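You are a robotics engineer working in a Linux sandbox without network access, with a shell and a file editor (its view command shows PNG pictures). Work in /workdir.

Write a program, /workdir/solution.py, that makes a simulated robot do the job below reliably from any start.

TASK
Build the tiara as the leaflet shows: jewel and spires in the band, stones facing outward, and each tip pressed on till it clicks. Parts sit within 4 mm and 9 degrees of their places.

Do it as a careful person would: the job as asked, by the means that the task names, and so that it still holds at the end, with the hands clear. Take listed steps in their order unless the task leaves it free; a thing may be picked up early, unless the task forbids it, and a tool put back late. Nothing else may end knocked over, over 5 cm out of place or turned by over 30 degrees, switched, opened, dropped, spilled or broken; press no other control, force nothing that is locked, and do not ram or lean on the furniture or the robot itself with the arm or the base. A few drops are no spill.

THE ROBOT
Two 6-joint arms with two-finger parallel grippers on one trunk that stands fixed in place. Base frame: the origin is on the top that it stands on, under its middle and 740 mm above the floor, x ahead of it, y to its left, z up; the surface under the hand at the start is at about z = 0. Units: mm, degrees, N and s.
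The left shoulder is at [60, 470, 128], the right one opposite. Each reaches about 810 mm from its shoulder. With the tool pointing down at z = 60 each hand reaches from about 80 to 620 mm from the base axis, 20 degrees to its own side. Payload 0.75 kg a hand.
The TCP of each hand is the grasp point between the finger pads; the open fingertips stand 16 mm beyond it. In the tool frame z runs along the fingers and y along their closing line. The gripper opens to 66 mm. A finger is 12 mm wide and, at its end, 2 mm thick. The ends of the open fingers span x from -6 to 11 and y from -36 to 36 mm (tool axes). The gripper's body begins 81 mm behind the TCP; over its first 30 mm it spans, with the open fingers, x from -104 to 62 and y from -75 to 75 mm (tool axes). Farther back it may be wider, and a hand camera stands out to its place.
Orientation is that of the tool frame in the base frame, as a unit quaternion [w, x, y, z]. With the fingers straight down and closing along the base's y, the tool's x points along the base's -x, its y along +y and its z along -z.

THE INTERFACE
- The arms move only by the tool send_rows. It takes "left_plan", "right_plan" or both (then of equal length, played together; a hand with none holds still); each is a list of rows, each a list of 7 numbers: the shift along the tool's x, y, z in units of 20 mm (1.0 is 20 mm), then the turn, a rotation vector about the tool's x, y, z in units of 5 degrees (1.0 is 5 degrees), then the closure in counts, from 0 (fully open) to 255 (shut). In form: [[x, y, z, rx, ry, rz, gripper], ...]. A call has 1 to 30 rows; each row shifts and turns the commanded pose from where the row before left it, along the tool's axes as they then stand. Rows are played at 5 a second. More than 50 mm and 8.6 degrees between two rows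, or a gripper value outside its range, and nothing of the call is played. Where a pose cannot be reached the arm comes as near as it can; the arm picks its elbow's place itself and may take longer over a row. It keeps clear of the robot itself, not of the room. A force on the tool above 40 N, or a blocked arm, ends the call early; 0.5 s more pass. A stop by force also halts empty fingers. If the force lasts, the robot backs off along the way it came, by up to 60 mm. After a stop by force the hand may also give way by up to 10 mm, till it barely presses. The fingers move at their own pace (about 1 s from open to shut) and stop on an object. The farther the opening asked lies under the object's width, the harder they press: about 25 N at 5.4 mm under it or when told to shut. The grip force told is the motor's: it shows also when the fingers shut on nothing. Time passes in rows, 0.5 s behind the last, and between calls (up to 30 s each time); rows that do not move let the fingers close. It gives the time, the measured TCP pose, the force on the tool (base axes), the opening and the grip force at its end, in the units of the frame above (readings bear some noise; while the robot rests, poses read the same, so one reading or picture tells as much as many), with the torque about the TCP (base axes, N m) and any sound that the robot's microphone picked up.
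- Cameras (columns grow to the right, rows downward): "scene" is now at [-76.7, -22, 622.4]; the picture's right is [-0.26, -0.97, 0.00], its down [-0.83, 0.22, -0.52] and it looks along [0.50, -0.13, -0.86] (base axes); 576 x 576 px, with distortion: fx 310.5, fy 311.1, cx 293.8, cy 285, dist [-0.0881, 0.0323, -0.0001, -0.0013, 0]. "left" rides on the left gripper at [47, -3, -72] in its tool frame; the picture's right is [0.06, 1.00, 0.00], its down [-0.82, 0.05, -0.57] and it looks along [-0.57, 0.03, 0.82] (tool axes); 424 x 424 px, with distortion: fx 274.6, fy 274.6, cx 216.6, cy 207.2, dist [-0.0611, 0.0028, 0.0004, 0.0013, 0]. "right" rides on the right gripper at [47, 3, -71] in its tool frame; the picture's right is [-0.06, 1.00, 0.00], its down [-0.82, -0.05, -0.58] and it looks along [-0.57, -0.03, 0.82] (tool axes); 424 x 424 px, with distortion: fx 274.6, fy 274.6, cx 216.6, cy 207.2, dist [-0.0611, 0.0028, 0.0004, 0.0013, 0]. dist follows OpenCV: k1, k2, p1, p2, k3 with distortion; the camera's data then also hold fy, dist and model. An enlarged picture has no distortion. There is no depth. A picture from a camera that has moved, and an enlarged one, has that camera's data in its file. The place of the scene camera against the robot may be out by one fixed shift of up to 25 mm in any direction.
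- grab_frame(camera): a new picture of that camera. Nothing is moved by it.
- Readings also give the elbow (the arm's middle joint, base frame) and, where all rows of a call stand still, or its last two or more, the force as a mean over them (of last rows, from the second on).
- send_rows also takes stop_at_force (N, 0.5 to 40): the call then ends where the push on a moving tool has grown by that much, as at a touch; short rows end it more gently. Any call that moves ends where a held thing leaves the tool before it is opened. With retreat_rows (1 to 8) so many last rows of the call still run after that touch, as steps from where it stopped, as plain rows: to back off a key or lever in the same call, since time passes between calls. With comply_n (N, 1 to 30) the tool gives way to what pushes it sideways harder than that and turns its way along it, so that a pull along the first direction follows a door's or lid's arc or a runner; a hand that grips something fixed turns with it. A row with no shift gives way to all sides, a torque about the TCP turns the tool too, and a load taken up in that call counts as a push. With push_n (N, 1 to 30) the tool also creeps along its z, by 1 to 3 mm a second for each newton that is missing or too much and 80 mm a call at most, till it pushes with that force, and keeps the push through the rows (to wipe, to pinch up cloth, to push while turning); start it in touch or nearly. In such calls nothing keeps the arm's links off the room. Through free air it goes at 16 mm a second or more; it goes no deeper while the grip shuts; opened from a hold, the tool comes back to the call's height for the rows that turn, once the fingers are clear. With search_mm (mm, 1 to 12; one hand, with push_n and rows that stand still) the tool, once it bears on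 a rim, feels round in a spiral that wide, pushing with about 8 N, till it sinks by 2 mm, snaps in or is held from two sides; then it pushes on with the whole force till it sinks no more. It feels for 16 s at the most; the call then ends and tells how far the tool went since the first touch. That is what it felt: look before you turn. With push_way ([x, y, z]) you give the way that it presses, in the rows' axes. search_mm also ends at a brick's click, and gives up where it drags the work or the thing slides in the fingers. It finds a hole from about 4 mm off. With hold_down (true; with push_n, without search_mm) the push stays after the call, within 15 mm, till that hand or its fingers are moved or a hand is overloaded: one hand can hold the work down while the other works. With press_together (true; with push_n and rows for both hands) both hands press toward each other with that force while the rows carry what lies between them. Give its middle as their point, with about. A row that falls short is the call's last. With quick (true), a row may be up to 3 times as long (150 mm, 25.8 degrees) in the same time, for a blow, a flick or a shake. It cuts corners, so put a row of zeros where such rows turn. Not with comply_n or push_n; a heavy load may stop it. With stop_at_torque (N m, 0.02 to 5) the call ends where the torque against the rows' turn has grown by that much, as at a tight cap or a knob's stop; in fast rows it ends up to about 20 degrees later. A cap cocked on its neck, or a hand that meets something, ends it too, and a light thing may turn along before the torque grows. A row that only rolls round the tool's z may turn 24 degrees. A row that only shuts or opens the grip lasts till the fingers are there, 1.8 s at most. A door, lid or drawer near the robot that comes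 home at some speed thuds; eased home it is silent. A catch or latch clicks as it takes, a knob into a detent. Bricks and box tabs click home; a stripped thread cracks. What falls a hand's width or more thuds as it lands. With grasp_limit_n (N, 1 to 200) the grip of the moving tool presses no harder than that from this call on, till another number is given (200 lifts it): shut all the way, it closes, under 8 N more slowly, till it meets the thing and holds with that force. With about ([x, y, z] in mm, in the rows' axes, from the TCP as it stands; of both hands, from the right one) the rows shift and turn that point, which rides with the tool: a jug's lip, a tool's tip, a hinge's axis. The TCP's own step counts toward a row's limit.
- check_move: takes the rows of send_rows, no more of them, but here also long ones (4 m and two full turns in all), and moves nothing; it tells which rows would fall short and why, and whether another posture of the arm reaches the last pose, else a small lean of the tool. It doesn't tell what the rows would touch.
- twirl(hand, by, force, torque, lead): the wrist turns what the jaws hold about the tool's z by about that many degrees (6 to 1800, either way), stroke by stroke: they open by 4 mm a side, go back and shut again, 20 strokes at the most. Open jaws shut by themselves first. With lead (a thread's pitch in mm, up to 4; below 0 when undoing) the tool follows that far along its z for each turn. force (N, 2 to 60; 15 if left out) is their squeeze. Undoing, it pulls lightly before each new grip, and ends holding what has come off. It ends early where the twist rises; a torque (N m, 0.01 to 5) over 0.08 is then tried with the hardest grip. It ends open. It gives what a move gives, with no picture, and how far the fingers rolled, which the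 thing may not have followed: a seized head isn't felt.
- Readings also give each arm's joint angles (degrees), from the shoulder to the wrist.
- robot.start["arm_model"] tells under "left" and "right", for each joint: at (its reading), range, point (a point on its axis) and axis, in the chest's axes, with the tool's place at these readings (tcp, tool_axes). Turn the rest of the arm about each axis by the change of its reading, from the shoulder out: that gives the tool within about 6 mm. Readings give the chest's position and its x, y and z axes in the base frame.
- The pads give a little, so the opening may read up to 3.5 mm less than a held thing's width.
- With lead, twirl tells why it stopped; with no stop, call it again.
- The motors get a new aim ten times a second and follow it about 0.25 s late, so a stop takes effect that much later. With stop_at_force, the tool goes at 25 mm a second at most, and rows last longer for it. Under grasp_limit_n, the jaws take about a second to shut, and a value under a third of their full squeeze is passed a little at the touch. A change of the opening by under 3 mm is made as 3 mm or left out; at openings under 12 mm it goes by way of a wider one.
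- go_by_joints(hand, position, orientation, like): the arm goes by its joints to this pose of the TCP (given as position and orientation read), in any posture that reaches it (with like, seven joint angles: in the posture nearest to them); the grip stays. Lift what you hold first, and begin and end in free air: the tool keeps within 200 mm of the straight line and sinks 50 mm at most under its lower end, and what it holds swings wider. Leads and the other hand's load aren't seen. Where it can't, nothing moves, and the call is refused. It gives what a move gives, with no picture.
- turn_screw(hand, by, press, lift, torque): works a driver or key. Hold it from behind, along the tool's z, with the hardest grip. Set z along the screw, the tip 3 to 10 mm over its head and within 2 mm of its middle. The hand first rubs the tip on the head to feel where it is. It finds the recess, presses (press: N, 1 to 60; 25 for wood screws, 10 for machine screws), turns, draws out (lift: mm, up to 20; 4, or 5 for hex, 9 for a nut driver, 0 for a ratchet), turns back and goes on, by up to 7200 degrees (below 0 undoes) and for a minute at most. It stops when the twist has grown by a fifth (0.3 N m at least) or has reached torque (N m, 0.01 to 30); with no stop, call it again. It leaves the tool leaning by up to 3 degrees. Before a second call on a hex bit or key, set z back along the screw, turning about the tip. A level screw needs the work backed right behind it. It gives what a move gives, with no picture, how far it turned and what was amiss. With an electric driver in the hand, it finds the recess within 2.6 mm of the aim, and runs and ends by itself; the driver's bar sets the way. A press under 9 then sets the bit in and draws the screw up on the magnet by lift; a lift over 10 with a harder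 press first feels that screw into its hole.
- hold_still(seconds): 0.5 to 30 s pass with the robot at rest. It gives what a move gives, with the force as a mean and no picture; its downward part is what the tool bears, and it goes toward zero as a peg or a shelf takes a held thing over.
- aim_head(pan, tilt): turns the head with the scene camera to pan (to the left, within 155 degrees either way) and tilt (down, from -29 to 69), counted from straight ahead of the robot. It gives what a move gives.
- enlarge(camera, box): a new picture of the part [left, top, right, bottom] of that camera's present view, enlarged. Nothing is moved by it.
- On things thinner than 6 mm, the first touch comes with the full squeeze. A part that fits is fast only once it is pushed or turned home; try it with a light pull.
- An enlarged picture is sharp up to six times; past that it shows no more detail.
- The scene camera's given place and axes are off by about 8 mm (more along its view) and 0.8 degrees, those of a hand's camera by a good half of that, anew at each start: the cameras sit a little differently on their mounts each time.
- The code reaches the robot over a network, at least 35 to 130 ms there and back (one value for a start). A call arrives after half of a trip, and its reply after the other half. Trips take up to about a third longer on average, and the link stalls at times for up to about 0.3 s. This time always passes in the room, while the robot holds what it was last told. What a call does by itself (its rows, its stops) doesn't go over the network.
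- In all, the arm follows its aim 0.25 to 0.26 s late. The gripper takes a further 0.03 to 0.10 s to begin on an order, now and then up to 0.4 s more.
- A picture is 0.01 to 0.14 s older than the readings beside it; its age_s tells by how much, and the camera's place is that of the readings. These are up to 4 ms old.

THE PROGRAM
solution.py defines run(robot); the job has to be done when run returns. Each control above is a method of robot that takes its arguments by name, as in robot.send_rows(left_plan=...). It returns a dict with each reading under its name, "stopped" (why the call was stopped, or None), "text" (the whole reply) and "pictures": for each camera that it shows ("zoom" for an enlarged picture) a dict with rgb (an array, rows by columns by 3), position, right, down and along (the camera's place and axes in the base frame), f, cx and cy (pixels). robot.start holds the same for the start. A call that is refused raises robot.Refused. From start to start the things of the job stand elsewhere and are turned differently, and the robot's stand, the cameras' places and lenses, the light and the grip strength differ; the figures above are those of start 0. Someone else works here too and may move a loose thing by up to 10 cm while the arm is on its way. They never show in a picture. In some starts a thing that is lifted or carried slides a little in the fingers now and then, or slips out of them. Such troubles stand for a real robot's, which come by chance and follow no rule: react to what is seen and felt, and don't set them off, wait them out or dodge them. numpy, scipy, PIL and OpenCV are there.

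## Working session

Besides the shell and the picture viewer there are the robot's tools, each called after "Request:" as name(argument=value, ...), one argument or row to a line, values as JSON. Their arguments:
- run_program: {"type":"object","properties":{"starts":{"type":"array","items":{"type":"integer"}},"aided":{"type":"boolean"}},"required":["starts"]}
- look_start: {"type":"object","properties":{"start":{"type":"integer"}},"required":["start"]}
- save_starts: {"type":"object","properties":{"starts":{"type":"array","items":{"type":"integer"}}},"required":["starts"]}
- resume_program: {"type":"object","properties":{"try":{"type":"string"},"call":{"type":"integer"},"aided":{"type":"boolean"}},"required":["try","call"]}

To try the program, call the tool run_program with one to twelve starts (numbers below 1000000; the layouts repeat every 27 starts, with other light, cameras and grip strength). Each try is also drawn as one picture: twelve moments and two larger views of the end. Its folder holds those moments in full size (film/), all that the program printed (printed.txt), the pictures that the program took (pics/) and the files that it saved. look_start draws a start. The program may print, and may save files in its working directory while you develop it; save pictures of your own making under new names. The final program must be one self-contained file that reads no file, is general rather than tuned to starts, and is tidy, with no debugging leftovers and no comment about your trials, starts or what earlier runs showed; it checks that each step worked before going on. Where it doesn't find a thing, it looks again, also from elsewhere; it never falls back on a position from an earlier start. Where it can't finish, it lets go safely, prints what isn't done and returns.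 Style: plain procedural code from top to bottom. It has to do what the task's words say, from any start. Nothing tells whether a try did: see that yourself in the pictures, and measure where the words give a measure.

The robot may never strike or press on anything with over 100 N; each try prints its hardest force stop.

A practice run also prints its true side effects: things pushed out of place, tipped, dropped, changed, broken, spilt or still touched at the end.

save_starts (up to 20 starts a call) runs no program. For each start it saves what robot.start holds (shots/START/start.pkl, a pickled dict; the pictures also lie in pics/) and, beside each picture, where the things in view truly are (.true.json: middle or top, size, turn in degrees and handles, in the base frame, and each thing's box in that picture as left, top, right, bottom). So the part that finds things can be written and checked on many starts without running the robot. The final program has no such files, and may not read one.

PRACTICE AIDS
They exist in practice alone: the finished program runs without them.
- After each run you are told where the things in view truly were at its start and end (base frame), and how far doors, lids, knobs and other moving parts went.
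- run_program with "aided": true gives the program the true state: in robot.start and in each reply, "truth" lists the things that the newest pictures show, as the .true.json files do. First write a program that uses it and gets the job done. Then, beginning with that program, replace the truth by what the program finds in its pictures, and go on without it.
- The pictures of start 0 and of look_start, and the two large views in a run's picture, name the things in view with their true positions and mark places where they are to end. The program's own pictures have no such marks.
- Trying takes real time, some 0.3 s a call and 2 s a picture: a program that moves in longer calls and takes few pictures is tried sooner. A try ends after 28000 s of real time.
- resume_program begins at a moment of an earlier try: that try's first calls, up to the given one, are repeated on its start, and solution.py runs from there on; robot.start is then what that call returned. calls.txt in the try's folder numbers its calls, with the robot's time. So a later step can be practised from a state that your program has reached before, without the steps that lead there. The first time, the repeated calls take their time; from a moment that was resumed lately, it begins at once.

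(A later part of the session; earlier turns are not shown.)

```bash
cd /workdir; cat src/20_cam.py src/30_cal.py src/40_fit.py
```

```text
# ---------------------------------------------------------------- cameras

def project(view, points):
    p = carry(inverse(view.pose), points)
    return p[..., :2] / np.maximum(p[..., 2:], 1) * view.f + view.centre


def rays(view, pixels):
    flat = (np.asarray(pixels, float) - view.centre) / view.f
    return unit(np.concatenate([flat, np.ones_like(flat[..., :1])], -1) @ view.pose[:3, :3].T)


def on_level(view, pixels, z):
    """Where the lines of sight through these pixels meet the level plane at height z."""
    ray, eye = rays(view, pixels), view.pose[:3, 3]
    return eye + ray * (z - eye[2]) / np.minimum(ray[..., 2:], -1e-3)


def sample(image, pixels):
    flat = np.asarray(pixels, np.float32).reshape(-1, 2)
    width = min(len(flat), 1024) or 1
    grid = np.vstack([flat, np.zeros((-len(flat) % width + width, 2), np.float32)]).reshape(-1, width, 2)
    values = cv2.remap(image, grid, None, cv2.INTER_LINEAR, borderMode=cv2.BORDER_REPLICATE)
    return values.reshape(-1, *image.shape[2:])[:len(flat)].reshape(np.shape(pixels)[:-1] + image.shape[2:])


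def in_picture(view, pixels, margin=4):
    return ((pixels > margin) & (pixels < len(view.rgb) - 1 - margin)).all(-1)


def camera_pose(cell, arm, q=None):
    """Where the arm's camera truly is; with no arm, the scene camera."""
    return cell.scene_pose if arm is None else tool_of(arm, q) @ arm.mount


def look(cell, arm, point=None, span=0.0):
    """A picture without distortion: the whole view, or enlarged to span mm around a point."""
    name = arm.name if arm else 'scene'
    lens = cell.robot.start['pictures'][name]
    size = len(lens['rgb'])
    box = [0, 0, size, size]
    if point is not None:
        p = carry(inverse(camera_pose(cell, arm)), point)
        flat = p[:2] / max(p[2], 1)
        radius = min(flat @ flat, 1.5)
        middle = flat * (1 + lens['dist'][0] * radius + lens['dist'][1] * radius ** 2) * lens['f']
        half = np.clip(span / 2 * lens['f'] / max(p[2], 1), size / 12, size / 2)
        middle = np.clip(middle + [lens['cx'], lens['cy']], half, size - half)
        box = [int(round(edge)) for edge in (*(middle - half), *(middle + half))]
    picture = cell.robot.enlarge(camera=name, box=box)['pictures']['zoom']
    view = Record(arm=arm, rgb=np.asarray(picture['rgb'], np.float32), f=picture['f'], q=None, gradients=None,
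                  centre=np.array([picture['cx'], picture['cy']]))
    if arm:
        view.q = joints_for(Record(bent_links=arm.links), picture_pose(picture) @ inverse(arm.given_mount), arm.q)
        view.q = arm.q if view.q is None else view.q
    view.pose = camera_pose(cell, arm, view.q)
    view.limbs = [limb for each in cell.arms for limb in limbs(each) if each is not arm or limb.name == 'finger']
    log_view(cell, view)  #DBG
    return view


def hue_maps(view):
    """How much bluer than the table's wood each pixel is, and how bright against that wood."""
    rgb = cv2.GaussianBlur(view.rgb, (0, 0), 1.0) + 6
    blue, light = np.log(rgb[..., 2] / rgb[..., 0]), rgb.mean(2)
    bright = light > min(80, np.percentile(light, 90))
    wood = np.percentile(blue[bright], 10)
    return blue - wood, light / np.median(light[bright & (blue <= wood + 0.1)])


# ---------------------------------------------------------------- calibration
# One Kalman filter holds the places of the three mats, the scene camera's error and, for each arm,
# a small shift and turn at every joint, at the tool and at the camera. It is fed with the mats' edges.

MAT_TOP = 8.0
MAT_HALF_SIZES = np.array([[105.9, 90.9], [105.9, 95.9], [105.9, 75.9]])
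SPIRE_MAT, BAND_MAT, TIP_MAT = range(3)
ERRORS_AT = {'scene': slice(9, 15), 'left': slice(15, 63), 'right': slice(63, 111)}


def start_filter(cell):
    spread = np.tile([0.35] * 3 + [0.06] * 3, (8, 1))
    spread[0] = [0.9] * 3 + [0.4] * 3
    spread[7] = [4.0] * 3 + [0.35] * 3
    for joint, axis in enumerate(JOINT_AXES):
        spread[joint, 3:] += axis * (0.45 if joint < 3 else 2.0)
    cell.state = np.zeros(111)
    cell.covariance = np.diag(np.r_[[30, 30, 3] * 3, [15] * 3, [0.8] * 3, spread.ravel(), spread.ravel()] ** 2)
    use_state(cell, cell.state)


def use_state(cell, state):
    cell.state = state
    cell.mats = [pose((x, y, MAT_TOP), Z * yaw) for x, y, yaw in state[:9].reshape(3, 3)]
    cell.scene_pose = picture_pose(cell.robot.start['pictures']['scene']) @ pose(*state[9:15].reshape(2, 3))
    for arm in cell.arms:
        errors = [pose(*error) for error in state[ERRORS_AT[arm.name]].reshape(8, 2, 3)]
        arm.bent_links = [link @ error for link, error in zip(arm.links, errors)]
        arm.mount = arm.given_mount @ errors[7]


def camera_sensitivity(cell, view):
    """How the camera of this view shifts and turns with each number of the filter's state."""
    frames = [view.pose] if view.arm is None else chain(view.arm.bent_links, view.q) + [view.pose]
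    blocks = []
    for f in frames:
        axes = f[:3, :3]
        blocks.append(np.block([[axes, np.cross(axes.T, view.pose[:3, 3] - f[:3, 3]).T * RAD], [0 * axes, axes]]))
    matrix = np.zeros((6, len(cell.state)))
    matrix[:, ERRORS_AT[view.arm.name if view.arm else 'scene']] = np.hstack(blocks)
    return matrix


def pixel_rates(view, points, normals, pivot):
    """How far the points move along their normals in the picture when they shift, or turn about the pivot."""
    p = carry(inverse(view.pose), points)
    inward = -(normals * p[:, :2]).sum(1) / p[:, 2]
    rate = np.column_stack([normals, inward]) @ view.pose[:3, :3].T * view.f / p[:, 2:]
    return np.hstack([rate, np.cross(points - pivot, rate) * RAD])


def felt_mask(view):
    blue, light = hue_maps(view)
    return (blue > 0.45) & (light < 0.68) & (light > 0.15), (blue < 0.25) & (light > 0.28)


def felt_border(view):
    """Pixels where felt meets wood, with their normals toward the wood."""
    felt, wood = felt_mask(view)
    felt = cv2.morphologyEx(felt.astype(np.uint8), cv2.MORPH_OPEN, np.ones((3, 3)))
    outlines = cv2.findContours(felt, cv2.RETR_EXTERNAL, cv2.CHAIN_APPROX_NONE)[0]
    pixels = np.vstack([np.zeros((1, 2))] + [line[::2, 0] for line in outlines if len(line) > 60])
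    soft = cv2.GaussianBlur(felt.astype(np.float32), (0, 0), 2.5)
    normals = -unit(sample(np.dstack([cv2.Sobel(soft, -1, 1, 0), cv2.Sobel(soft, -1, 0, 1)]), pixels))
    steps = np.arange(-3, 4.01, 0.5)
    red = sample(cv2.GaussianBlur(view.rgb[..., 0], (0, 0), 0.8), pixels[:, None] + steps[:, None] * normals[:, None])
    slope = red[:, 2:] - red[:, :-2]
    weight = np.maximum(slope - 0.6 * slope.max(1, keepdims=True), 0) + 1e-9
    pixels = pixels + normals * ((weight * steps[1:-1]).sum(1) / weight.sum(1))[:, None]
    keep = in_picture(view, pixels, 6) & (slope.max(1) > 8) & (np.abs(steps[1:-1][slope.argmax(1)] - 0.5) < 2.6)
    keep &= sample(wood.astype(np.float32), pixels + 2.5 * normals) > 0.4
    return pixels[keep], normals[keep]


def border_misses(cell, view, pixels, normals, reach):
    """Pairs border pixels with the mats' sides: their distances, and how these change with camera and mats."""
    corners = np.array([[1, 1, 0], [-1, 1, 0], [-1, -1, 0], [1, -1, 0]])
    starts = np.array([carry(mat, corners * [*half, 0]) for mat, half in zip(cell.mats, MAT_HALF_SIZES)])
    sides = (np.roll(starts, -1, 1) - starts).reshape(-1, 3)
    starts = starts.reshape(-1, 3)
    share = ((on_level(view, pixels, MAT_TOP)[:, None] - starts) * sides).sum(2) / (sides ** 2).sum(1)
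    nearest = starts + np.clip(share, 0, 1)[..., None] * sides
    seen = project(view, nearest)
    outward = unit(project(view, nearest + sides / 500) - seen) @ [[0, 1], [-1, 0]]
    distance = np.linalg.norm(pixels[:, None] - seen, axis=2) + 1e3 * ((outward * normals[:, None]).sum(2) < 0.85)
    index = np.flatnonzero(distance.min(1) < reach)
    side = distance[index].argmin(1)
    points, outward = nearest[index, side], outward[index, side]
    by_mats = np.zeros((len(index), len(cell.state)))
    for m, mat in enumerate(cell.mats):
        rates = pixel_rates(view, points, outward, mat[:3, 3])[:, [0, 1, 5]]
        by_mats[:, 3 * m:3 * m + 3] = rates * (side // 4 == m)[:, None]
    misses = ((pixels[index] - seen[index, side]) * outward).sum(1)
    return misses, -pixel_rates(view, points, outward, view.pose[:3, 3]), by_mats


def calibrate(cell, view, reaches=(60, 40, 25, 15, 8, 4, 2.5, 1.5, 1.2)):
    """Updates the filter with the mats' edges in this view, if they fit. Tells whether they did."""
    pixels, normals = felt_border(view)
    if len(pixels) < 60:
        return False
    prior, count = cell.state, len(cell.state)
    information = np.zeros((count + 6, count + 6))
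    information[:count, :count] = np.linalg.inv(cell.covariance)
    information[count:, count:] = np.diag(np.array([0.15] * 3 + [0.02] * 3) ** -2.0)
    change = np.zeros(count + 6)
    for reach in reaches:
        view.pose = nudged(camera_pose(cell, view.arm, view.q), change[count:])
        misses, by_camera, by_mats = border_misses(cell, view, pixels, normals, reach)
        rows = np.hstack([by_camera @ camera_sensitivity(cell, view) + by_mats, by_camera])
        noise = max(reach / 3, 0.6)
        weights = 1 / (noise ** 2 + 4 * misses ** 2)
        total = information + rows.T @ (rows * weights[:, None])
        change = np.linalg.solve(total, rows.T @ (weights * (misses + rows @ change)))
        use_state(cell, prior + change[:count])
    surprise = change @ information @ change
    good = len(misses) > max(50, 0.6 * len(pixels)) and surprise < 45
    note('cal', view.arm and view.arm.name, len(misses), len(pixels), 'rms %.2f surprise %.1f' % (misses.std() if len(misses) else 0, surprise), good)  #DBG
    if good:
        cell.covariance = np.linalg.inv(total)[:count, :count]
    else:
        use_state(cell, prior)
    view.pose = camera_pose(cell, view.arm, view.q)
    return good


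def top_view(view, image, z, x_range, y_range, grain=1.0):
    """The image laid out on the level plane at height z, with the base coordinates of its cells."""
    x, y = np.meshgrid(np.arange(*x_range, grain), np.arange(*y_range, grain), indexing='ij')
    points = np.dstack([x, y, np.full_like(x, z)])
    pixels = project(view, points)
    inside = in_picture(view, pixels, 1)
    return sample(image, pixels) * inside.reshape(inside.shape + (1,) * (image.ndim - 2)), points


def find_mats(cell):
    """Finds the three felt mats, which lie side by side, in the scene picture."""
    view = look(cell, None)
    felt, points = top_view(view, felt_mask(view)[0].astype(np.float32), MAT_TOP, (20, 560), (-650, 350))
    felt = cv2.morphologyEx((felt > 0.5).astype(np.uint8), cv2.MORPH_OPEN, np.ones((3, 3)))
    felt = cv2.morphologyEx(felt, cv2.MORPH_CLOSE, np.ones((11, 11)))
    count, labels, stats, _ = cv2.connectedComponentsWithStats(felt)
    found = []
    for label in 1 + np.argsort(-stats[1:, cv2.CC_STAT_AREA]):
        (x, y), sides, yaw = cv2.minAreaRect(points[labels == label][:, :2].astype(np.float32))
        if 120 < min(sides) and max(sides) < 250 and len(found) < 3:
            found.append([x, y, (yaw + 45) % 90 - 45])
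    if len(found) < 3:
        return False
    use_state(cell, np.r_[np.ravel(sorted(found, key=lambda mat: -mat[1])), cell.state[9:]])
    return calibrate(cell, view, (12, 8, 5, 3, 2, 1.5, 1.2))


# ---------------------------------------------------------------- finding a known shape by its edges

def hidden(points, eye, things, margin):
    """Which points the things, grown by the margin, hide from the eye."""
    result = np.zeros(len(points), bool)
    if not len(points):
        return result
    middle = points.mean(0)
    axis, radius = unit(middle - eye), np.linalg.norm(points - middle, axis=1).max()
    for thing in things:
        offset = carry(thing.pose, thing.shape.middle) - eye
        if np.linalg.norm(offset - axis * (offset @ axis)) > radius + np.linalg.norm(thing.shape.half):
            continue
        back = inverse(thing.pose)
        local, source = carry(back, points), carry(back, eye)
        sight = unit(local - source)
        for solid in thing.shape.solids:
            near = np.flatnonzero(np.linalg.norm(np.cross(sight, solid.middle - source), axis=1) < solid.radius + 2)
            if len(near):
                at_point = local[near] @ solid.planes[:, :3].T + solid.planes[:, 3] - margin
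                slope = solid.planes[:, :3] @ source + solid.planes[:, 3] - margin - at_point + 1e-9
                crossing = -at_point / slope
                enter = np.where(slope < 0, crossing, 0).max(1)
                result[near] |= np.maximum(enter, 0) < np.where(slope > 0, crossing, 1).min(1).clip(None, 1)
    return result


def visible_edges(view, thing, others):
    """Indices of the thing's edge points that should show in this view."""
    form, eye = thing.shape, view.pose[:3, 3]
    facing = (form.faces * unit(carry(inverse(thing.pose), eye) - form.points)[:, None]).sum(2)
    index = np.flatnonzero((facing.max(1) > 0) & ((facing.min(1) < 0) | form.crease))
    index = index[in_picture(view, project(view, carry(thing.pose, form.points[index])))]
    index = index[::len(index) // 700 + 1]
    points = carry(thing.pose, form.points[index])
    return index[~hidden(points, eye, [thing], -0.03) & ~hidden(points, eye, others + view.limbs, 0.3)]


def edge_peaks(view, pixels, normals, reach):
    """The strength (0 to 1) and the exact offset of edges along each pixel's normal, at every whole offset."""
    if view.gradients is None:
        soft = cv2.GaussianBlur(np.sqrt(view.rgb + 10) * 22, (0, 0), 0.9)
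        gx, gy = cv2.Sobel(soft, -1, 1, 0) / 8, cv2.Sobel(soft, -1, 0, 1) / 8
        view.gradients = np.dstack([(gx * gx).mean(2), (gx * gy).mean(2), (gy * gy).mean(2)])
    steps = np.arange(-reach - 1, reach + 2)
    xx, xy, yy = sample(view.gradients, pixels[:, None] + steps[:, None] * normals[:, None]).transpose(2, 0, 1)
    nx, ny = normals.T[..., None]
    across = np.maximum(xx * nx * nx + 2 * xy * nx * ny + yy * ny * ny, 0)
    clarity = np.clip((across - 4 * (xx + yy - across)) / (across + 12), 0, 1)[:, 1:-1]
    before, here, after = (np.sqrt(across[:, k:len(steps) - 2 + k]) for k in range(3))
    offsets = steps[1:-1] + np.clip((after - before) / (4 * here - 2 * before - 2 * after + 1e-6), -0.5, 0.5)
    return clarity * (here > before) * (here >= after), offsets


def edge_table(views, thing, indices, spread, slack, reach=None):
    """Edges near the thing's outline in all views, and how the outline moves with each unknown."""
    rates, places = [], []
    for k, (view, index) in enumerate(zip(views, indices)):
        points = carry(thing.pose, thing.shape.points[index])
        pixels = project(view, points)
        ahead = project(view, points + 0.1 * thing.shape.tangents[index] @ thing.pose[:3, :3].T)
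        normals = unit(ahead - pixels) @ [[0, 1], [-1, 0]]
        rate = np.zeros((len(index), spread.shape[1] + 2 * len(views)))
        rate[:, :spread.shape[1]] = pixel_rates(view, points, normals, thing.pose[:3, 3]) @ spread
        scale = view.f / np.linalg.norm(thing.pose[:3, 3] - view.pose[:3, 3])
        rate[:, spread.shape[1] + 2 * k:][:, :2] = normals * scale * slack
        rates.append(rate)
        places.append((view, pixels, normals))
    rates = np.vstack(rates)
    reach = reach or int(min(3 * np.linalg.norm(rates, axis=1).max() + 4, 90))
    strengths, offsets = zip(*[edge_peaks(*place, reach) for place in places])
    return rates, np.vstack(strengths), np.vstack(offsets)


def settle(rates, strengths, offsets, guess, base, widths):
    """Pulls the outline onto the nearest edges. The unknowns count from base, in units of their spread."""
    rows = np.arange(len(rates))
    for width in widths:
        misses = offsets - (rates @ guess)[:, None]
        fitness = strengths * np.exp(-0.5 * (misses / width) ** 2)
        best = fitness.argmax(1)
        weights = fitness[rows, best] / (2 * width ** 2 + 1)
        total = rates.T @ (rates * weights[:, None]) + np.eye(len(guess))
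        guess = guess + np.linalg.solve(total, rates.T @ (weights * misses[rows, best]) - guess - base)
    return guess, fitness.max(1), total


def freedom(axes, shifts, turns, pivot=(0, 0, 0)):
    """The ways in which a pose may be off: shifts along and turns about the axes, round a pivot offset from it."""
    axes = axes[:3, :3]
    return np.block([[axes * shifts, np.cross(pivot, axes.T).T * RAD * turns], [0 * axes, axes * turns]])


def fit(views, thing, others, spread, slack=0.15):
    """Moves the thing to where its edges show in the views. Gives the share of them that is borne out."""
    others = [each for each in others if each is not thing]
    indices = [visible_edges(view, thing, others) for view in views]
    if sum(map(len, indices)) < 12:
        return 0.0
    rates, strengths, offsets = edge_table(views, thing, indices, spread, slack)
    reach, size = strengths.shape[1] // 2, rates.shape[1]
    width = max(reach / 14, 1.2)
    few = np.arange(0, len(rates), len(rates) // 200 + 1)
    blurred = np.minimum(gaussian_filter1d(strengths[few], width, axis=1) * width * 2.5, 1)
    blurred[:, [0, -1]] = 0
    guesses = np.random.default_rng(0).normal(size=(3000, size)) * np.linspace(0, 1.3, 3000)[:, None] ** 0.25
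    columns = np.clip(np.rint(guesses @ rates[few].T).astype(int) + reach, 0, 2 * reach)
    scores = blurred[np.arange(len(few)), columns].mean(1)
    trials = [settle(rates, strengths, offsets, guesses[k], 0, np.geomspace(2 * width, 1.2, 6))
              for k in [0, *np.argsort(-scores)[:7]]]
    step = max(trials, key=lambda trial: trial[1].mean() - 0.002 * trial[0] @ trial[0])[0]
    start, unknowns, count = thing.pose, np.zeros(size), spread.shape[1]
    for widths in ((2.5, 1.8, 1.3), (1.5, 1.1, 1.0)):
        unknowns[:count] += step[:count]
        thing.pose = nudged(start, spread @ unknowns[:count])
        indices = [visible_edges(view, thing, others) for view in views]
        if sum(map(len, indices)) < 12:
            return 0.0
        table = edge_table(views, thing, indices, spread, slack, int(6 + 40 * slack))
        step, fitness, total = settle(*table, step * (np.arange(size) >= count), unknowns, widths)
    thing.pose = nudged(start, spread @ (unknowns + step)[:count])
    for view, slip in zip(views, step[count:].reshape(-1, 2) * slack):
        view.slip = slip
    thing.doubt = spread @ np.linalg.inv(total)[:count, :count] @ spread.T
    log_fit(views, thing, indices, fitness, start, step[count:] * slack)  #DBG
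    return fitness.mean()
```

```bash
cd /workdir; cat src/50_room.py src/60_move.py src/70_setup.py src/dbg.py build.sh
```

```text
# ---------------------------------------------------------------- the room, and keeping clear of it
LEAFLET_SLOPE = 0.5

def straight_edge(along, across):
    """The line across = a + b * along that most of the samples lie on, and those samples."""
    pairs = np.random.default_rng(0).integers(len(along), size=(200, 2)).T
    slopes = (across[pairs[0]] - across[pairs[1]]) / (along[pairs[0]] - along[pairs[1]] + 0.01)
    on_line = np.abs(across[pairs[0], None] + slopes[:, None] * (along - along[pairs[0], None]) - across) < 3
    on_line = on_line[np.argmax(on_line.sum(1) * (np.abs(slopes) < 0.25))]
    return np.polyfit(along[on_line], across[on_line], 1)[::-1], along[on_line]


def find_room(cell):
    """The fixed things: the table, the mats, the robot's feet, the leaflet behind and the wall on the right."""
    view = look(cell, None)
    blue = hue_maps(view)[0]
    far = cell.mats[BAND_MAT][0, 3] + 125
    paper, points = top_view(view, blue, 0, (far, far + 260), (-480, 200), 2)
    paper = paper > 0.22
    ahead = np.cumsum(paper, 0)
    foot = paper[:-20] & (ahead[20:] - ahead[:-20] > 16)
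    columns = foot.any(0)
    if columns.sum() < 80:
        return False
    (x, slope), ys = straight_edge(points[0, columns, 1], points[foot.argmax(0)[columns], 0, 0])
    leaflet = [(x + slope * y + back, y, z) for y in (ys.min() - 12, 900)
               for back, z in ((-4, 0), (LEAFLET_SLOPE * 300 - 4, 300), (200, 300), (200, 0))]
    plaster, points = top_view(view, blue, 0, (220, 520), (-760, -540), 2)
    plaster, points = plaster[:, ::-1] > 0.17, points[:, ::-1]
    beside = np.cumsum(plaster, 1)
    foot = plaster[:, :-12] & (beside[:, 12:] - beside[:, :-12] > 10)
    rows = foot.any(1)
    (y, slant), _ = straight_edge(points[rows, 0, 0], points[0, foot.argmax(1)[rows], 1]) if rows.sum() > 50 \
        else ((-760, 0), None)
    wall = [(x, y + slant * x + back, z) for x in (-400, 900) for back in (4, -300) for z in (0, 900)]
    note('room', 'leaflet x %.0f slope %.2f y %.0f..%.0f' % (x, slope, ys.min(), ys.max()), 'wall %.0f %.2f' % (y, slant))  #DBG
    feet = [carry(pose(arm.links[0][:3, 3] * [1, 1, 0]), lathed(profile, 8))
            for arm in cell.arms for profile in ([(122, 0), (122, 30), (85, 90)], [(75, 0), (75, 185)])]
    pole = [lathed([(62, 0), (62, 30), (40, 60)], 8), lathed([(40, 0), (40, 700)], 8)]
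    other_kit = carry(cell.mats[SPIRE_MAT], box((-130, 330), (112, 500), (-8, 20)))
    mats = [carry(mat, box((-x - 4, x + 4), (-y - 4, y + 4), (-30, 0)))
            for mat, (x, y) in zip(cell.mats, MAT_HALF_SIZES)]
    cell.floors = [convex(corners) for corners in [box((-900, 900), (-900, 900), (-300, 0)), *mats]]
    cell.walls = [convex(corners) for corners in [leaflet, wall, other_kit, *feet, *pole]]
    cell.fixtures = [thing('holder', cell.mats[SPIRE_MAT] @ holder) for holder in HOLDERS]
    cell.fixtures += [thing('peg', cell.mats[TIP_MAT] @ peg) for peg in PEGS]
    return True


def ground(cell, point):
    """The height of the mat or the table under a point."""
    below = np.array([point[0], point[1], -10])
    return MAT_TOP if any(distance_to(mat, below) < 0 for mat in cell.floors[1:]) else 0.0


def limbs(arm, q=None, opening=None):
    """The arm's moving parts, as things."""
    frames = chain(arm.bent_links, arm.q if q is None else q)
    q = arm.q if q is None else q
    jaws = [frames[-1] @ np.diag([1, side, 1, 1]) @ pose(Y * (arm.opening if opening is None else opening) / 2)
            for side in (1, -1)]
    return [thing('finger', jaw, form) for form in (FINGER_TIP, FINGER_ROOT) for jaw in jaws] + [
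        thing('hand', frames[-1], HAND), thing('forearm', frames[2] @ pose(turn=Y * q[2]), FOREARM),
        thing('upper arm', frames[1] @ pose(turn=Y * q[1]), UPPER_ARM)]


def cloud_of(things):
    return np.vstack([np.zeros((0, 3))] + [carry(each.pose, each.shape.cloud) for each in things])


def obstacles(cell, arm, but=()):
    """Points on all that stands about, and on the other arm."""
    other = cell.left if arm is cell.right else cell.right
    but = [id(each) for each in (*but, arm.load)]
    return cloud_of([each for each in cell.fixtures + cell.parts if id(each) not in but] + limbs(other))


def distance_from(things, cloud, limit=25.0):
    """How near the points come to the things, up to the limit."""
    for each in things:
        local = carry(inverse(each.pose), cloud)
        local = local[(np.abs(local - each.shape.middle) < each.shape.half + max(limit, 0)).all(1)]
        if len(local):
            limit = min(limit, *(distance_to(solid, local).min() for solid in each.shape.solids))
    return limit


def clearance(cell, moving, cloud, limit=25.0):
    """How near the moving things come to the points or to the room, up to the limit."""
    points = cloud_of(moving)
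    for solid in cell.floors + cell.walls:
        limit = min(limit, distance_to(solid, points).min())
    return distance_from(moving, cloud, limit) if limit > 0 else limit


def joint_room(arm, q):
    """How many degrees the joints are from their limits, from a stretched elbow and from a straight wrist."""
    return min(q[1] + 95, 68 - q[1], (q[2] - 24) * 1.5, 168 - q[2], 170 - abs(q[3]), q[4] - 16, 122 - q[4],
               171 - abs(q[5]))


# ---------------------------------------------------------------- moving

RAISES = [(0, 0), (-7, -9), (-16, 0), (0, -20), (-24, -24)]
ROOM = 14.0
JOINT_LEVERS = np.array([9, 9, 7, 4, 4, 2])


def moving_things(arm, q, opening=None):
    things = limbs(arm, q, opening)
    if arm.load:
        things.append(thing(arm.load.name, things[4].pose @ arm.hold))
    return things


def feasible(cell, arm, target, cloud, opening=None, margin=10.0):
    """Joint readings for this pose of the tool, if it is in easy reach and clear by the margin."""
    q = nominal_joints(arm, target)
    if q is None or joint_room(arm, q) < 0:
        return None
    q = joints_for(arm, target, q)
    if q is None or clearance(cell, moving_things(arm, q, opening), cloud, margin) < margin:
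        return None
    return q


def way_is_free(cell, arm, start, end, cloud, margin):
    """Whether the straight way in joint space keeps clear by the margin."""
    shares = np.linspace(0, 1, int(np.abs(end - start) @ JOINT_LEVERS / 22) + 3)[1:-1]
    return all(clearance(cell, moving_things(arm, start + share * (end - start)), cloud, margin) >= margin
               for share in sorted(shares, key=lambda share: share * len(shares) * 0.618 % 1))


def way_up(cell, arm, q, cloud):
    """Joint readings straight up from q till the arm is well clear, and the room that it has there."""
    path, room = [], []
    while q is not None and len(path) < 8 and max(room, default=0) < ROOM:
        path.append(q)
        room.append(clearance(cell, moving_things(arm, q), cloud, ROOM))
        q = joints_for(arm, shifted(tool_of(arm, q), Z * 15), q)
        q = q if q is not None and joint_room(arm, q) > -8 else None
    return path[:np.argmax(room) + 1], max(room)


def route(cell, arm, start, goal, cloud, margin):
    """Joint readings that lead from start to goal, raising the arm on the way as far as need be."""
    if way_is_free(cell, arm, start, goal, cloud, margin):
        return [goal]
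    lifted = [joints_for(arm, shifted(tool_of(arm, q), Z * rise), q) for q in (start, goal) for rise in (0, 35, 75, 125)]
    vias = [q + [0, shoulder, elbow, 0, 0, 0] for q in lifted if q is not None for shoulder, elbow in RAISES]
    nodes = [start, goal] + [q for q in vias if joint_room(arm, q) > -8
                             and clearance(cell, moving_things(arm, q), cloud, ROOM) >= ROOM]
    lengths = np.abs(np.array(nodes)[:, None] - nodes) @ JOINT_LEVERS + 40
    checked = set()
    while True:
        following = dijkstra(lengths, indices=1, return_predecessors=True)[1]
        if following[0] < 0:
            raise Trouble('no free way for the %s arm' % arm.name)
        path = [0]
        while path[-1] != 1:
            i, j = path[-1], following[path[-1]]
            if (i, j) not in checked and not way_is_free(cell, arm, nodes[i], nodes[j], cloud, margin):
                lengths[i, j] = lengths[j, i] = 0
                break
            checked.add((i, j))
            path.append(j)
        else:
            return [nodes[i] for i in path[1:]]


def travel(cell, arm, target, opening=None):
    """Takes the tool straight up till it is clear, over by a free way, and straight down to the target."""
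    goal = joints_for(arm, target)
    if goal is None:
        raise Trouble('the %s arm is at the end of its reach' % arm.name)
    cloud = obstacles(cell, arm)
    up, room_here = way_up(cell, arm, arm.q, cloud)
    if opening is not None and abs(opening - arm.opening) > 3:
        if len(up) > 1:
            follow(cell, arm, up[1:], 8)
        set_grip(cell, arm, opening)
        up, room_here = way_up(cell, arm, arm.q, cloud)
    down, room_there = way_up(cell, arm, goal, cloud)
    over = route(cell, arm, up[-1], down[-1], cloud, min(room_here, room_there) - 3)
    follow(cell, arm, up[1:] + over + down[-2::-1], [8] * len(up[1:]) + [32] * len(over) + [8] * len(down[1:]))


def glide(cell, arm, target, stride=5.0, free=True, push=0.0):
    """Takes the tool along a straight line to the target."""
    path, here, q = [], tool_of(arm), arm.q
    gap = gap_between(here, target)
    for share in np.linspace(0, 1, int(np.abs(gap).max() / 15) + 2)[1:]:
        q = joints_for(arm, nudged(here, gap * share), q)
        if q is None:
            raise Trouble('the %s arm is at the end of its reach' % arm.name)
        path.append(q)
    follow(cell, arm, path, stride, free=free, push=push)


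def home_in(cell, arm, target, point, tolerance, tries=6):
    """Corrects the tool's pose till this point of it is within the tolerance. Gives the error that is left."""
    for attempt in range(tries + 1):
        miss = carry(target, point) - carry(tool_of(arm), point)
        if np.linalg.norm(miss) < tolerance * (1 + attempt / 8) or attempt == tries:
            note('home_in', attempt, miss)  #DBG
            return miss
        glide(cell, arm, target)


def set_grip(cell, arm, opening):
    play(cell, arm, [arm.aim], opening)


def facing(arm, point, azimuth, lean, distance, above=0.2):
    """The tool's pose from which its camera sees the point at this distance, this far above the picture's middle."""
    tool = tool_pose((0, 0, 0), azimuth, lean)
    return shifted(tool, point - carry(tool @ arm.mount, unit([0, -above, 1]) * distance))


def park(cell, arm):
    """Takes the arm out of the way, to where its camera watches the band."""
    band = cell.mats[BAND_MAT][:3, 3]
    cloud = obstacles(cell, arm)
    for x, z, lean in ((330, 190, 20), (350, 190, 8), (350, 230, 0), (310, 260, 0)):
        position = np.array([x, 340 if arm is cell.left else -440, z])
        target = tool_pose(position, azimuth_of(position - band), lean)
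        q = feasible(cell, arm, target, cloud, FULL_OPENING)
        if q is not None:
            if np.abs(q - arm.q).max() > 2:
                travel(cell, arm, target, FULL_OPENING)
                calibrate(cell, look(cell, arm, band, 330))
            return
    raise Trouble('no place to park the %s arm' % arm.name)


def look_from_all(cell, point, span):
    """Enlarged pictures of the point from every camera that faces it."""
    views = []
    for arm in (*cell.arms, None):
        p = carry(inverse(camera_pose(cell, arm)), point)
        if np.abs(p[:2]).max() < 0.72 * p[2] or arm is None:
            views.append(look(cell, arm, point, span))
    return views


# ---------------------------------------------------------------- getting ready

# Views of the mats for each arm: mat, point on it, the tool's azimuth and lean.
SURVEY = {
    'right': [(BAND_MAT, (-40, -90), 180, 0), (BAND_MAT, (-60, 80), 150, -15), (TIP_MAT, (-70, 20), 90, -10),
              (BAND_MAT, (0, -90), -20, -20), (BAND_MAT, (-70, -60), -60, 10), (SPIRE_MAT, (-20, -70), -90, 25),
              (BAND_MAT, (-60, 20), -120, 20)],
    'left': [(SPIRE_MAT, (-40, -70), 180, 0), (SPIRE_MAT, (-60, -20), -150, -15), (SPIRE_MAT, (-70, 60), -90, -10),
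             (SPIRE_MAT, (0, 0), 20, -20), (SPIRE_MAT, (-70, -60), 60, 10), (BAND_MAT, (-20, 60), 90, 25),
             (SPIRE_MAT, (-60, 40), 120, 20)]}
TRAY = ('tallest spire', 'front jewel', 'short spire', 'shortest spire', 'shortest spire', 'medium spire',
        'medium spire', 'short spire', 'tall spire', 'tall spire')


def calibrate_fingers(cell, arm):
    """Updates the filter with where the arm's camera sees its open fingers. Tells whether it saw them well."""
    tool = tool_of(arm)
    corners = np.vstack(FINGER_SECTIONS[:2]) + Y * arm.opening / 2
    fingers = thing('fingers', tool, shape([corners, corners * [1, -1, 1]]))
    views = [look(cell, arm, carry(tool, (0, side * (arm.opening / 2 + 3), 8)), 36) for side in (1, -1)]
    for view in views:
        view.limbs = []
    if fit(views, fingers, [], freedom(tool, (1, 1, 1), (0.2, 0.2, 0.3)), 0.02) < 0.5:
        return False
    miss = carry(inverse(tool) @ fingers.pose, FINGER_END) - FINGER_END
    seen = carry(inverse(arm.mount), FINGER_END)
    rates = np.zeros((3, len(cell.state)))
    rates[:, ERRORS_AT[arm.name]][:, -6:] = -arm.mount[:3, :3] @ np.hstack([np.eye(3), np.cross(np.eye(3), seen).T * RAD])
    gain = cell.covariance @ rates.T @ np.linalg.inv(rates @ cell.covariance @ rates.T + np.eye(3) * 0.12 ** 2)
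    cell.covariance = cell.covariance - gain @ rates @ cell.covariance
    use_state(cell, cell.state + gain @ miss)
    return True


def survey(cell, arm):
    """Calibrates an arm and its camera from several views of the mats."""
    good, fingers_seen = 0, False
    for mat, (x, y), azimuth, lean in SURVEY[arm.name]:
        target = facing(arm, carry(cell.mats[mat], (x, y, 0)), azimuth, lean, 270)
        target[2, 3], target[0, 3] = max(target[2, 3], 160), min(target[0, 3], 330)
        if feasible(cell, arm, target, obstacles(cell, arm), margin=20) is not None:
            travel(cell, arm, target)
            good += calibrate(cell, look(cell, arm))
            fingers_seen = fingers_seen or good >= 4 and calibrate_fingers(cell, arm)
    park(cell, arm)
    if good < 3 or not (fingers_seen or calibrate_fingers(cell, arm)):
        raise Trouble('the %s arm could not be calibrated' % arm.name)


def get_ready(cell):
    """Clears the scene camera's view, finds the mats and the room, and calibrates all three cameras."""
    for arm, y in ((cell.left, 400), (cell.right, -410)):
        tool = tool_of(arm)
        poses = (shifted(tool, Z * max(0, 220 - tool[2, 3])), tool_pose((310, y, 240), 180))
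        follow(cell, arm, [joints_for(arm, each) for each in poses], 32, FULL_OPENING, free=False)
        align_aim(cell, arm)
    if not find_mats(cell):
        raise Trouble('the three mats were not found')
    for mat in range(3):
        calibrate(cell, look(cell, None, cell.mats[mat][:3, 3], 330))
    if not find_room(cell):
        raise Trouble('the leaflet was not found')
    cell.parts = [thing(name, holder.pose @ pose(Z * 2.2)) for name, holder in zip(TRAY, cell.fixtures)]
    for arm in cell.arms:
        survey(cell, arm)
    find_room(cell)
    for part, holder in zip(cell.parts, cell.fixtures):
        part.pose = holder.pose @ pose(Z * 2.2)


import pickle, time
np.set_printoptions(precision=2, suppress=True, linewidth=200)
DBG = Record(moves=[], views=[], lines=[], tag='', calls=0, t0=time.time(), keep=True)
def note(*a):
    DBG.lines.append('[%d v%d] ' % (DBG.calls, len(DBG.views)) + ' '.join(str(x) for x in a))
def log_move(cell, arm, reply):
    DBG.calls += 1
    DBG.moves.append(dict(call=DBG.calls, tag=DBG.tag, arm=arm.name, aim=arm.aim.copy(), q=arm.q.copy(), bias=arm.bias.copy(), tool=tool_of(arm), force=arm.force, opening=arm.opening, time=reply['time'], grip_force=reply[arm.name + '_grip_force'], extra={k: v for k, v in reply.items() if k != 'text' and not k.startswith(('left', 'right', 'chest', 'head', 'pictures', 'time'))}))
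    if reply['stopped']: note('STOP', reply['stopped'])
    for line in reply['text'].split('\n'):
        if not line.startswith(('left', 'right', 'chest', 'head', 'time')): note('TEXT', line)
def log_view(cell, view):
    DBG.calls += 1
    view.index = len(DBG.views)
    DBG.views.append(dict(call=DBG.calls, tag=DBG.tag, arm=view.arm and view.arm.name, f=view.f, centre=view.centre, q=view.q, pose=view.pose.copy(), opening=view.arm and view.arm.opening, arms=[(a.q.copy(), a.opening) for a in cell.arms], mount=view.arm and view.arm.mount.copy()))
    DBG.views[-1]['png'] = cv2.imencode('.jpg', view.rgb.astype(np.uint8)[:, :, ::-1], [cv2.IMWRITE_JPEG_QUALITY, 98, cv2.IMWRITE_JPEG_SAMPLING_FACTOR, cv2.IMWRITE_JPEG_SAMPLING_FACTOR_444])[1]
def plain(x):
    if isinstance(x, Record): return {k: plain(v) for k, v in vars(x).items() if k not in ('robot', 'reply', 'shape', 'rgb', 'gradients', 'limbs')} | {'__rec': 1}
    if isinstance(x, (list, tuple)): return [plain(v) for v in x]
    return x
def dump(cell):
    open('notes.txt', 'w').write('\n'.join(DBG.lines) + '\nreal %.0f s\n' % (time.time() - DBG.t0))
    start = dict(cell.robot.start)
    pickle.dump(dict(moves=DBG.moves, views=DBG.views, fits=DBG.fits, cell=plain(cell), start=start), open('log.pkl', 'wb'))
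DBG.fits = []
def log_fit(views, thing, indices, fitness, start, slack):
    DBG.last_fit = dict(views=[v.index for v in views], poses=[v.pose.copy() for v in views], name=getattr(thing, 'name', ''), pose=thing.pose.copy(), start=start, points=[carry(thing.pose, thing.shape.points[i]).astype(np.float32) for i in indices], fitness=fitness.astype(np.float16), slack=slack, doubt=np.sqrt(np.diag(thing.doubt)))
    DBG.fits.append(DBG.last_fit)
    if DBG.keep: note('fit', len(DBG.fits) - 1, DBG.last_fit['name'], 'views', DBG.last_fit['views'], 'n', [len(i) for i in indices], 'score %.2f' % fitness.mean(), 'moved', gap_between(start, thing.pose), 'slack %.2f' % np.abs(slack).max())
#!/bin/bash
# usage: build.sh [experiment files]  -> solution.py with debugging
cd /workdir; cat src/[0-9]*.py src/dbg.py "$@" > solution.py; python -m py_compile solution.py
```

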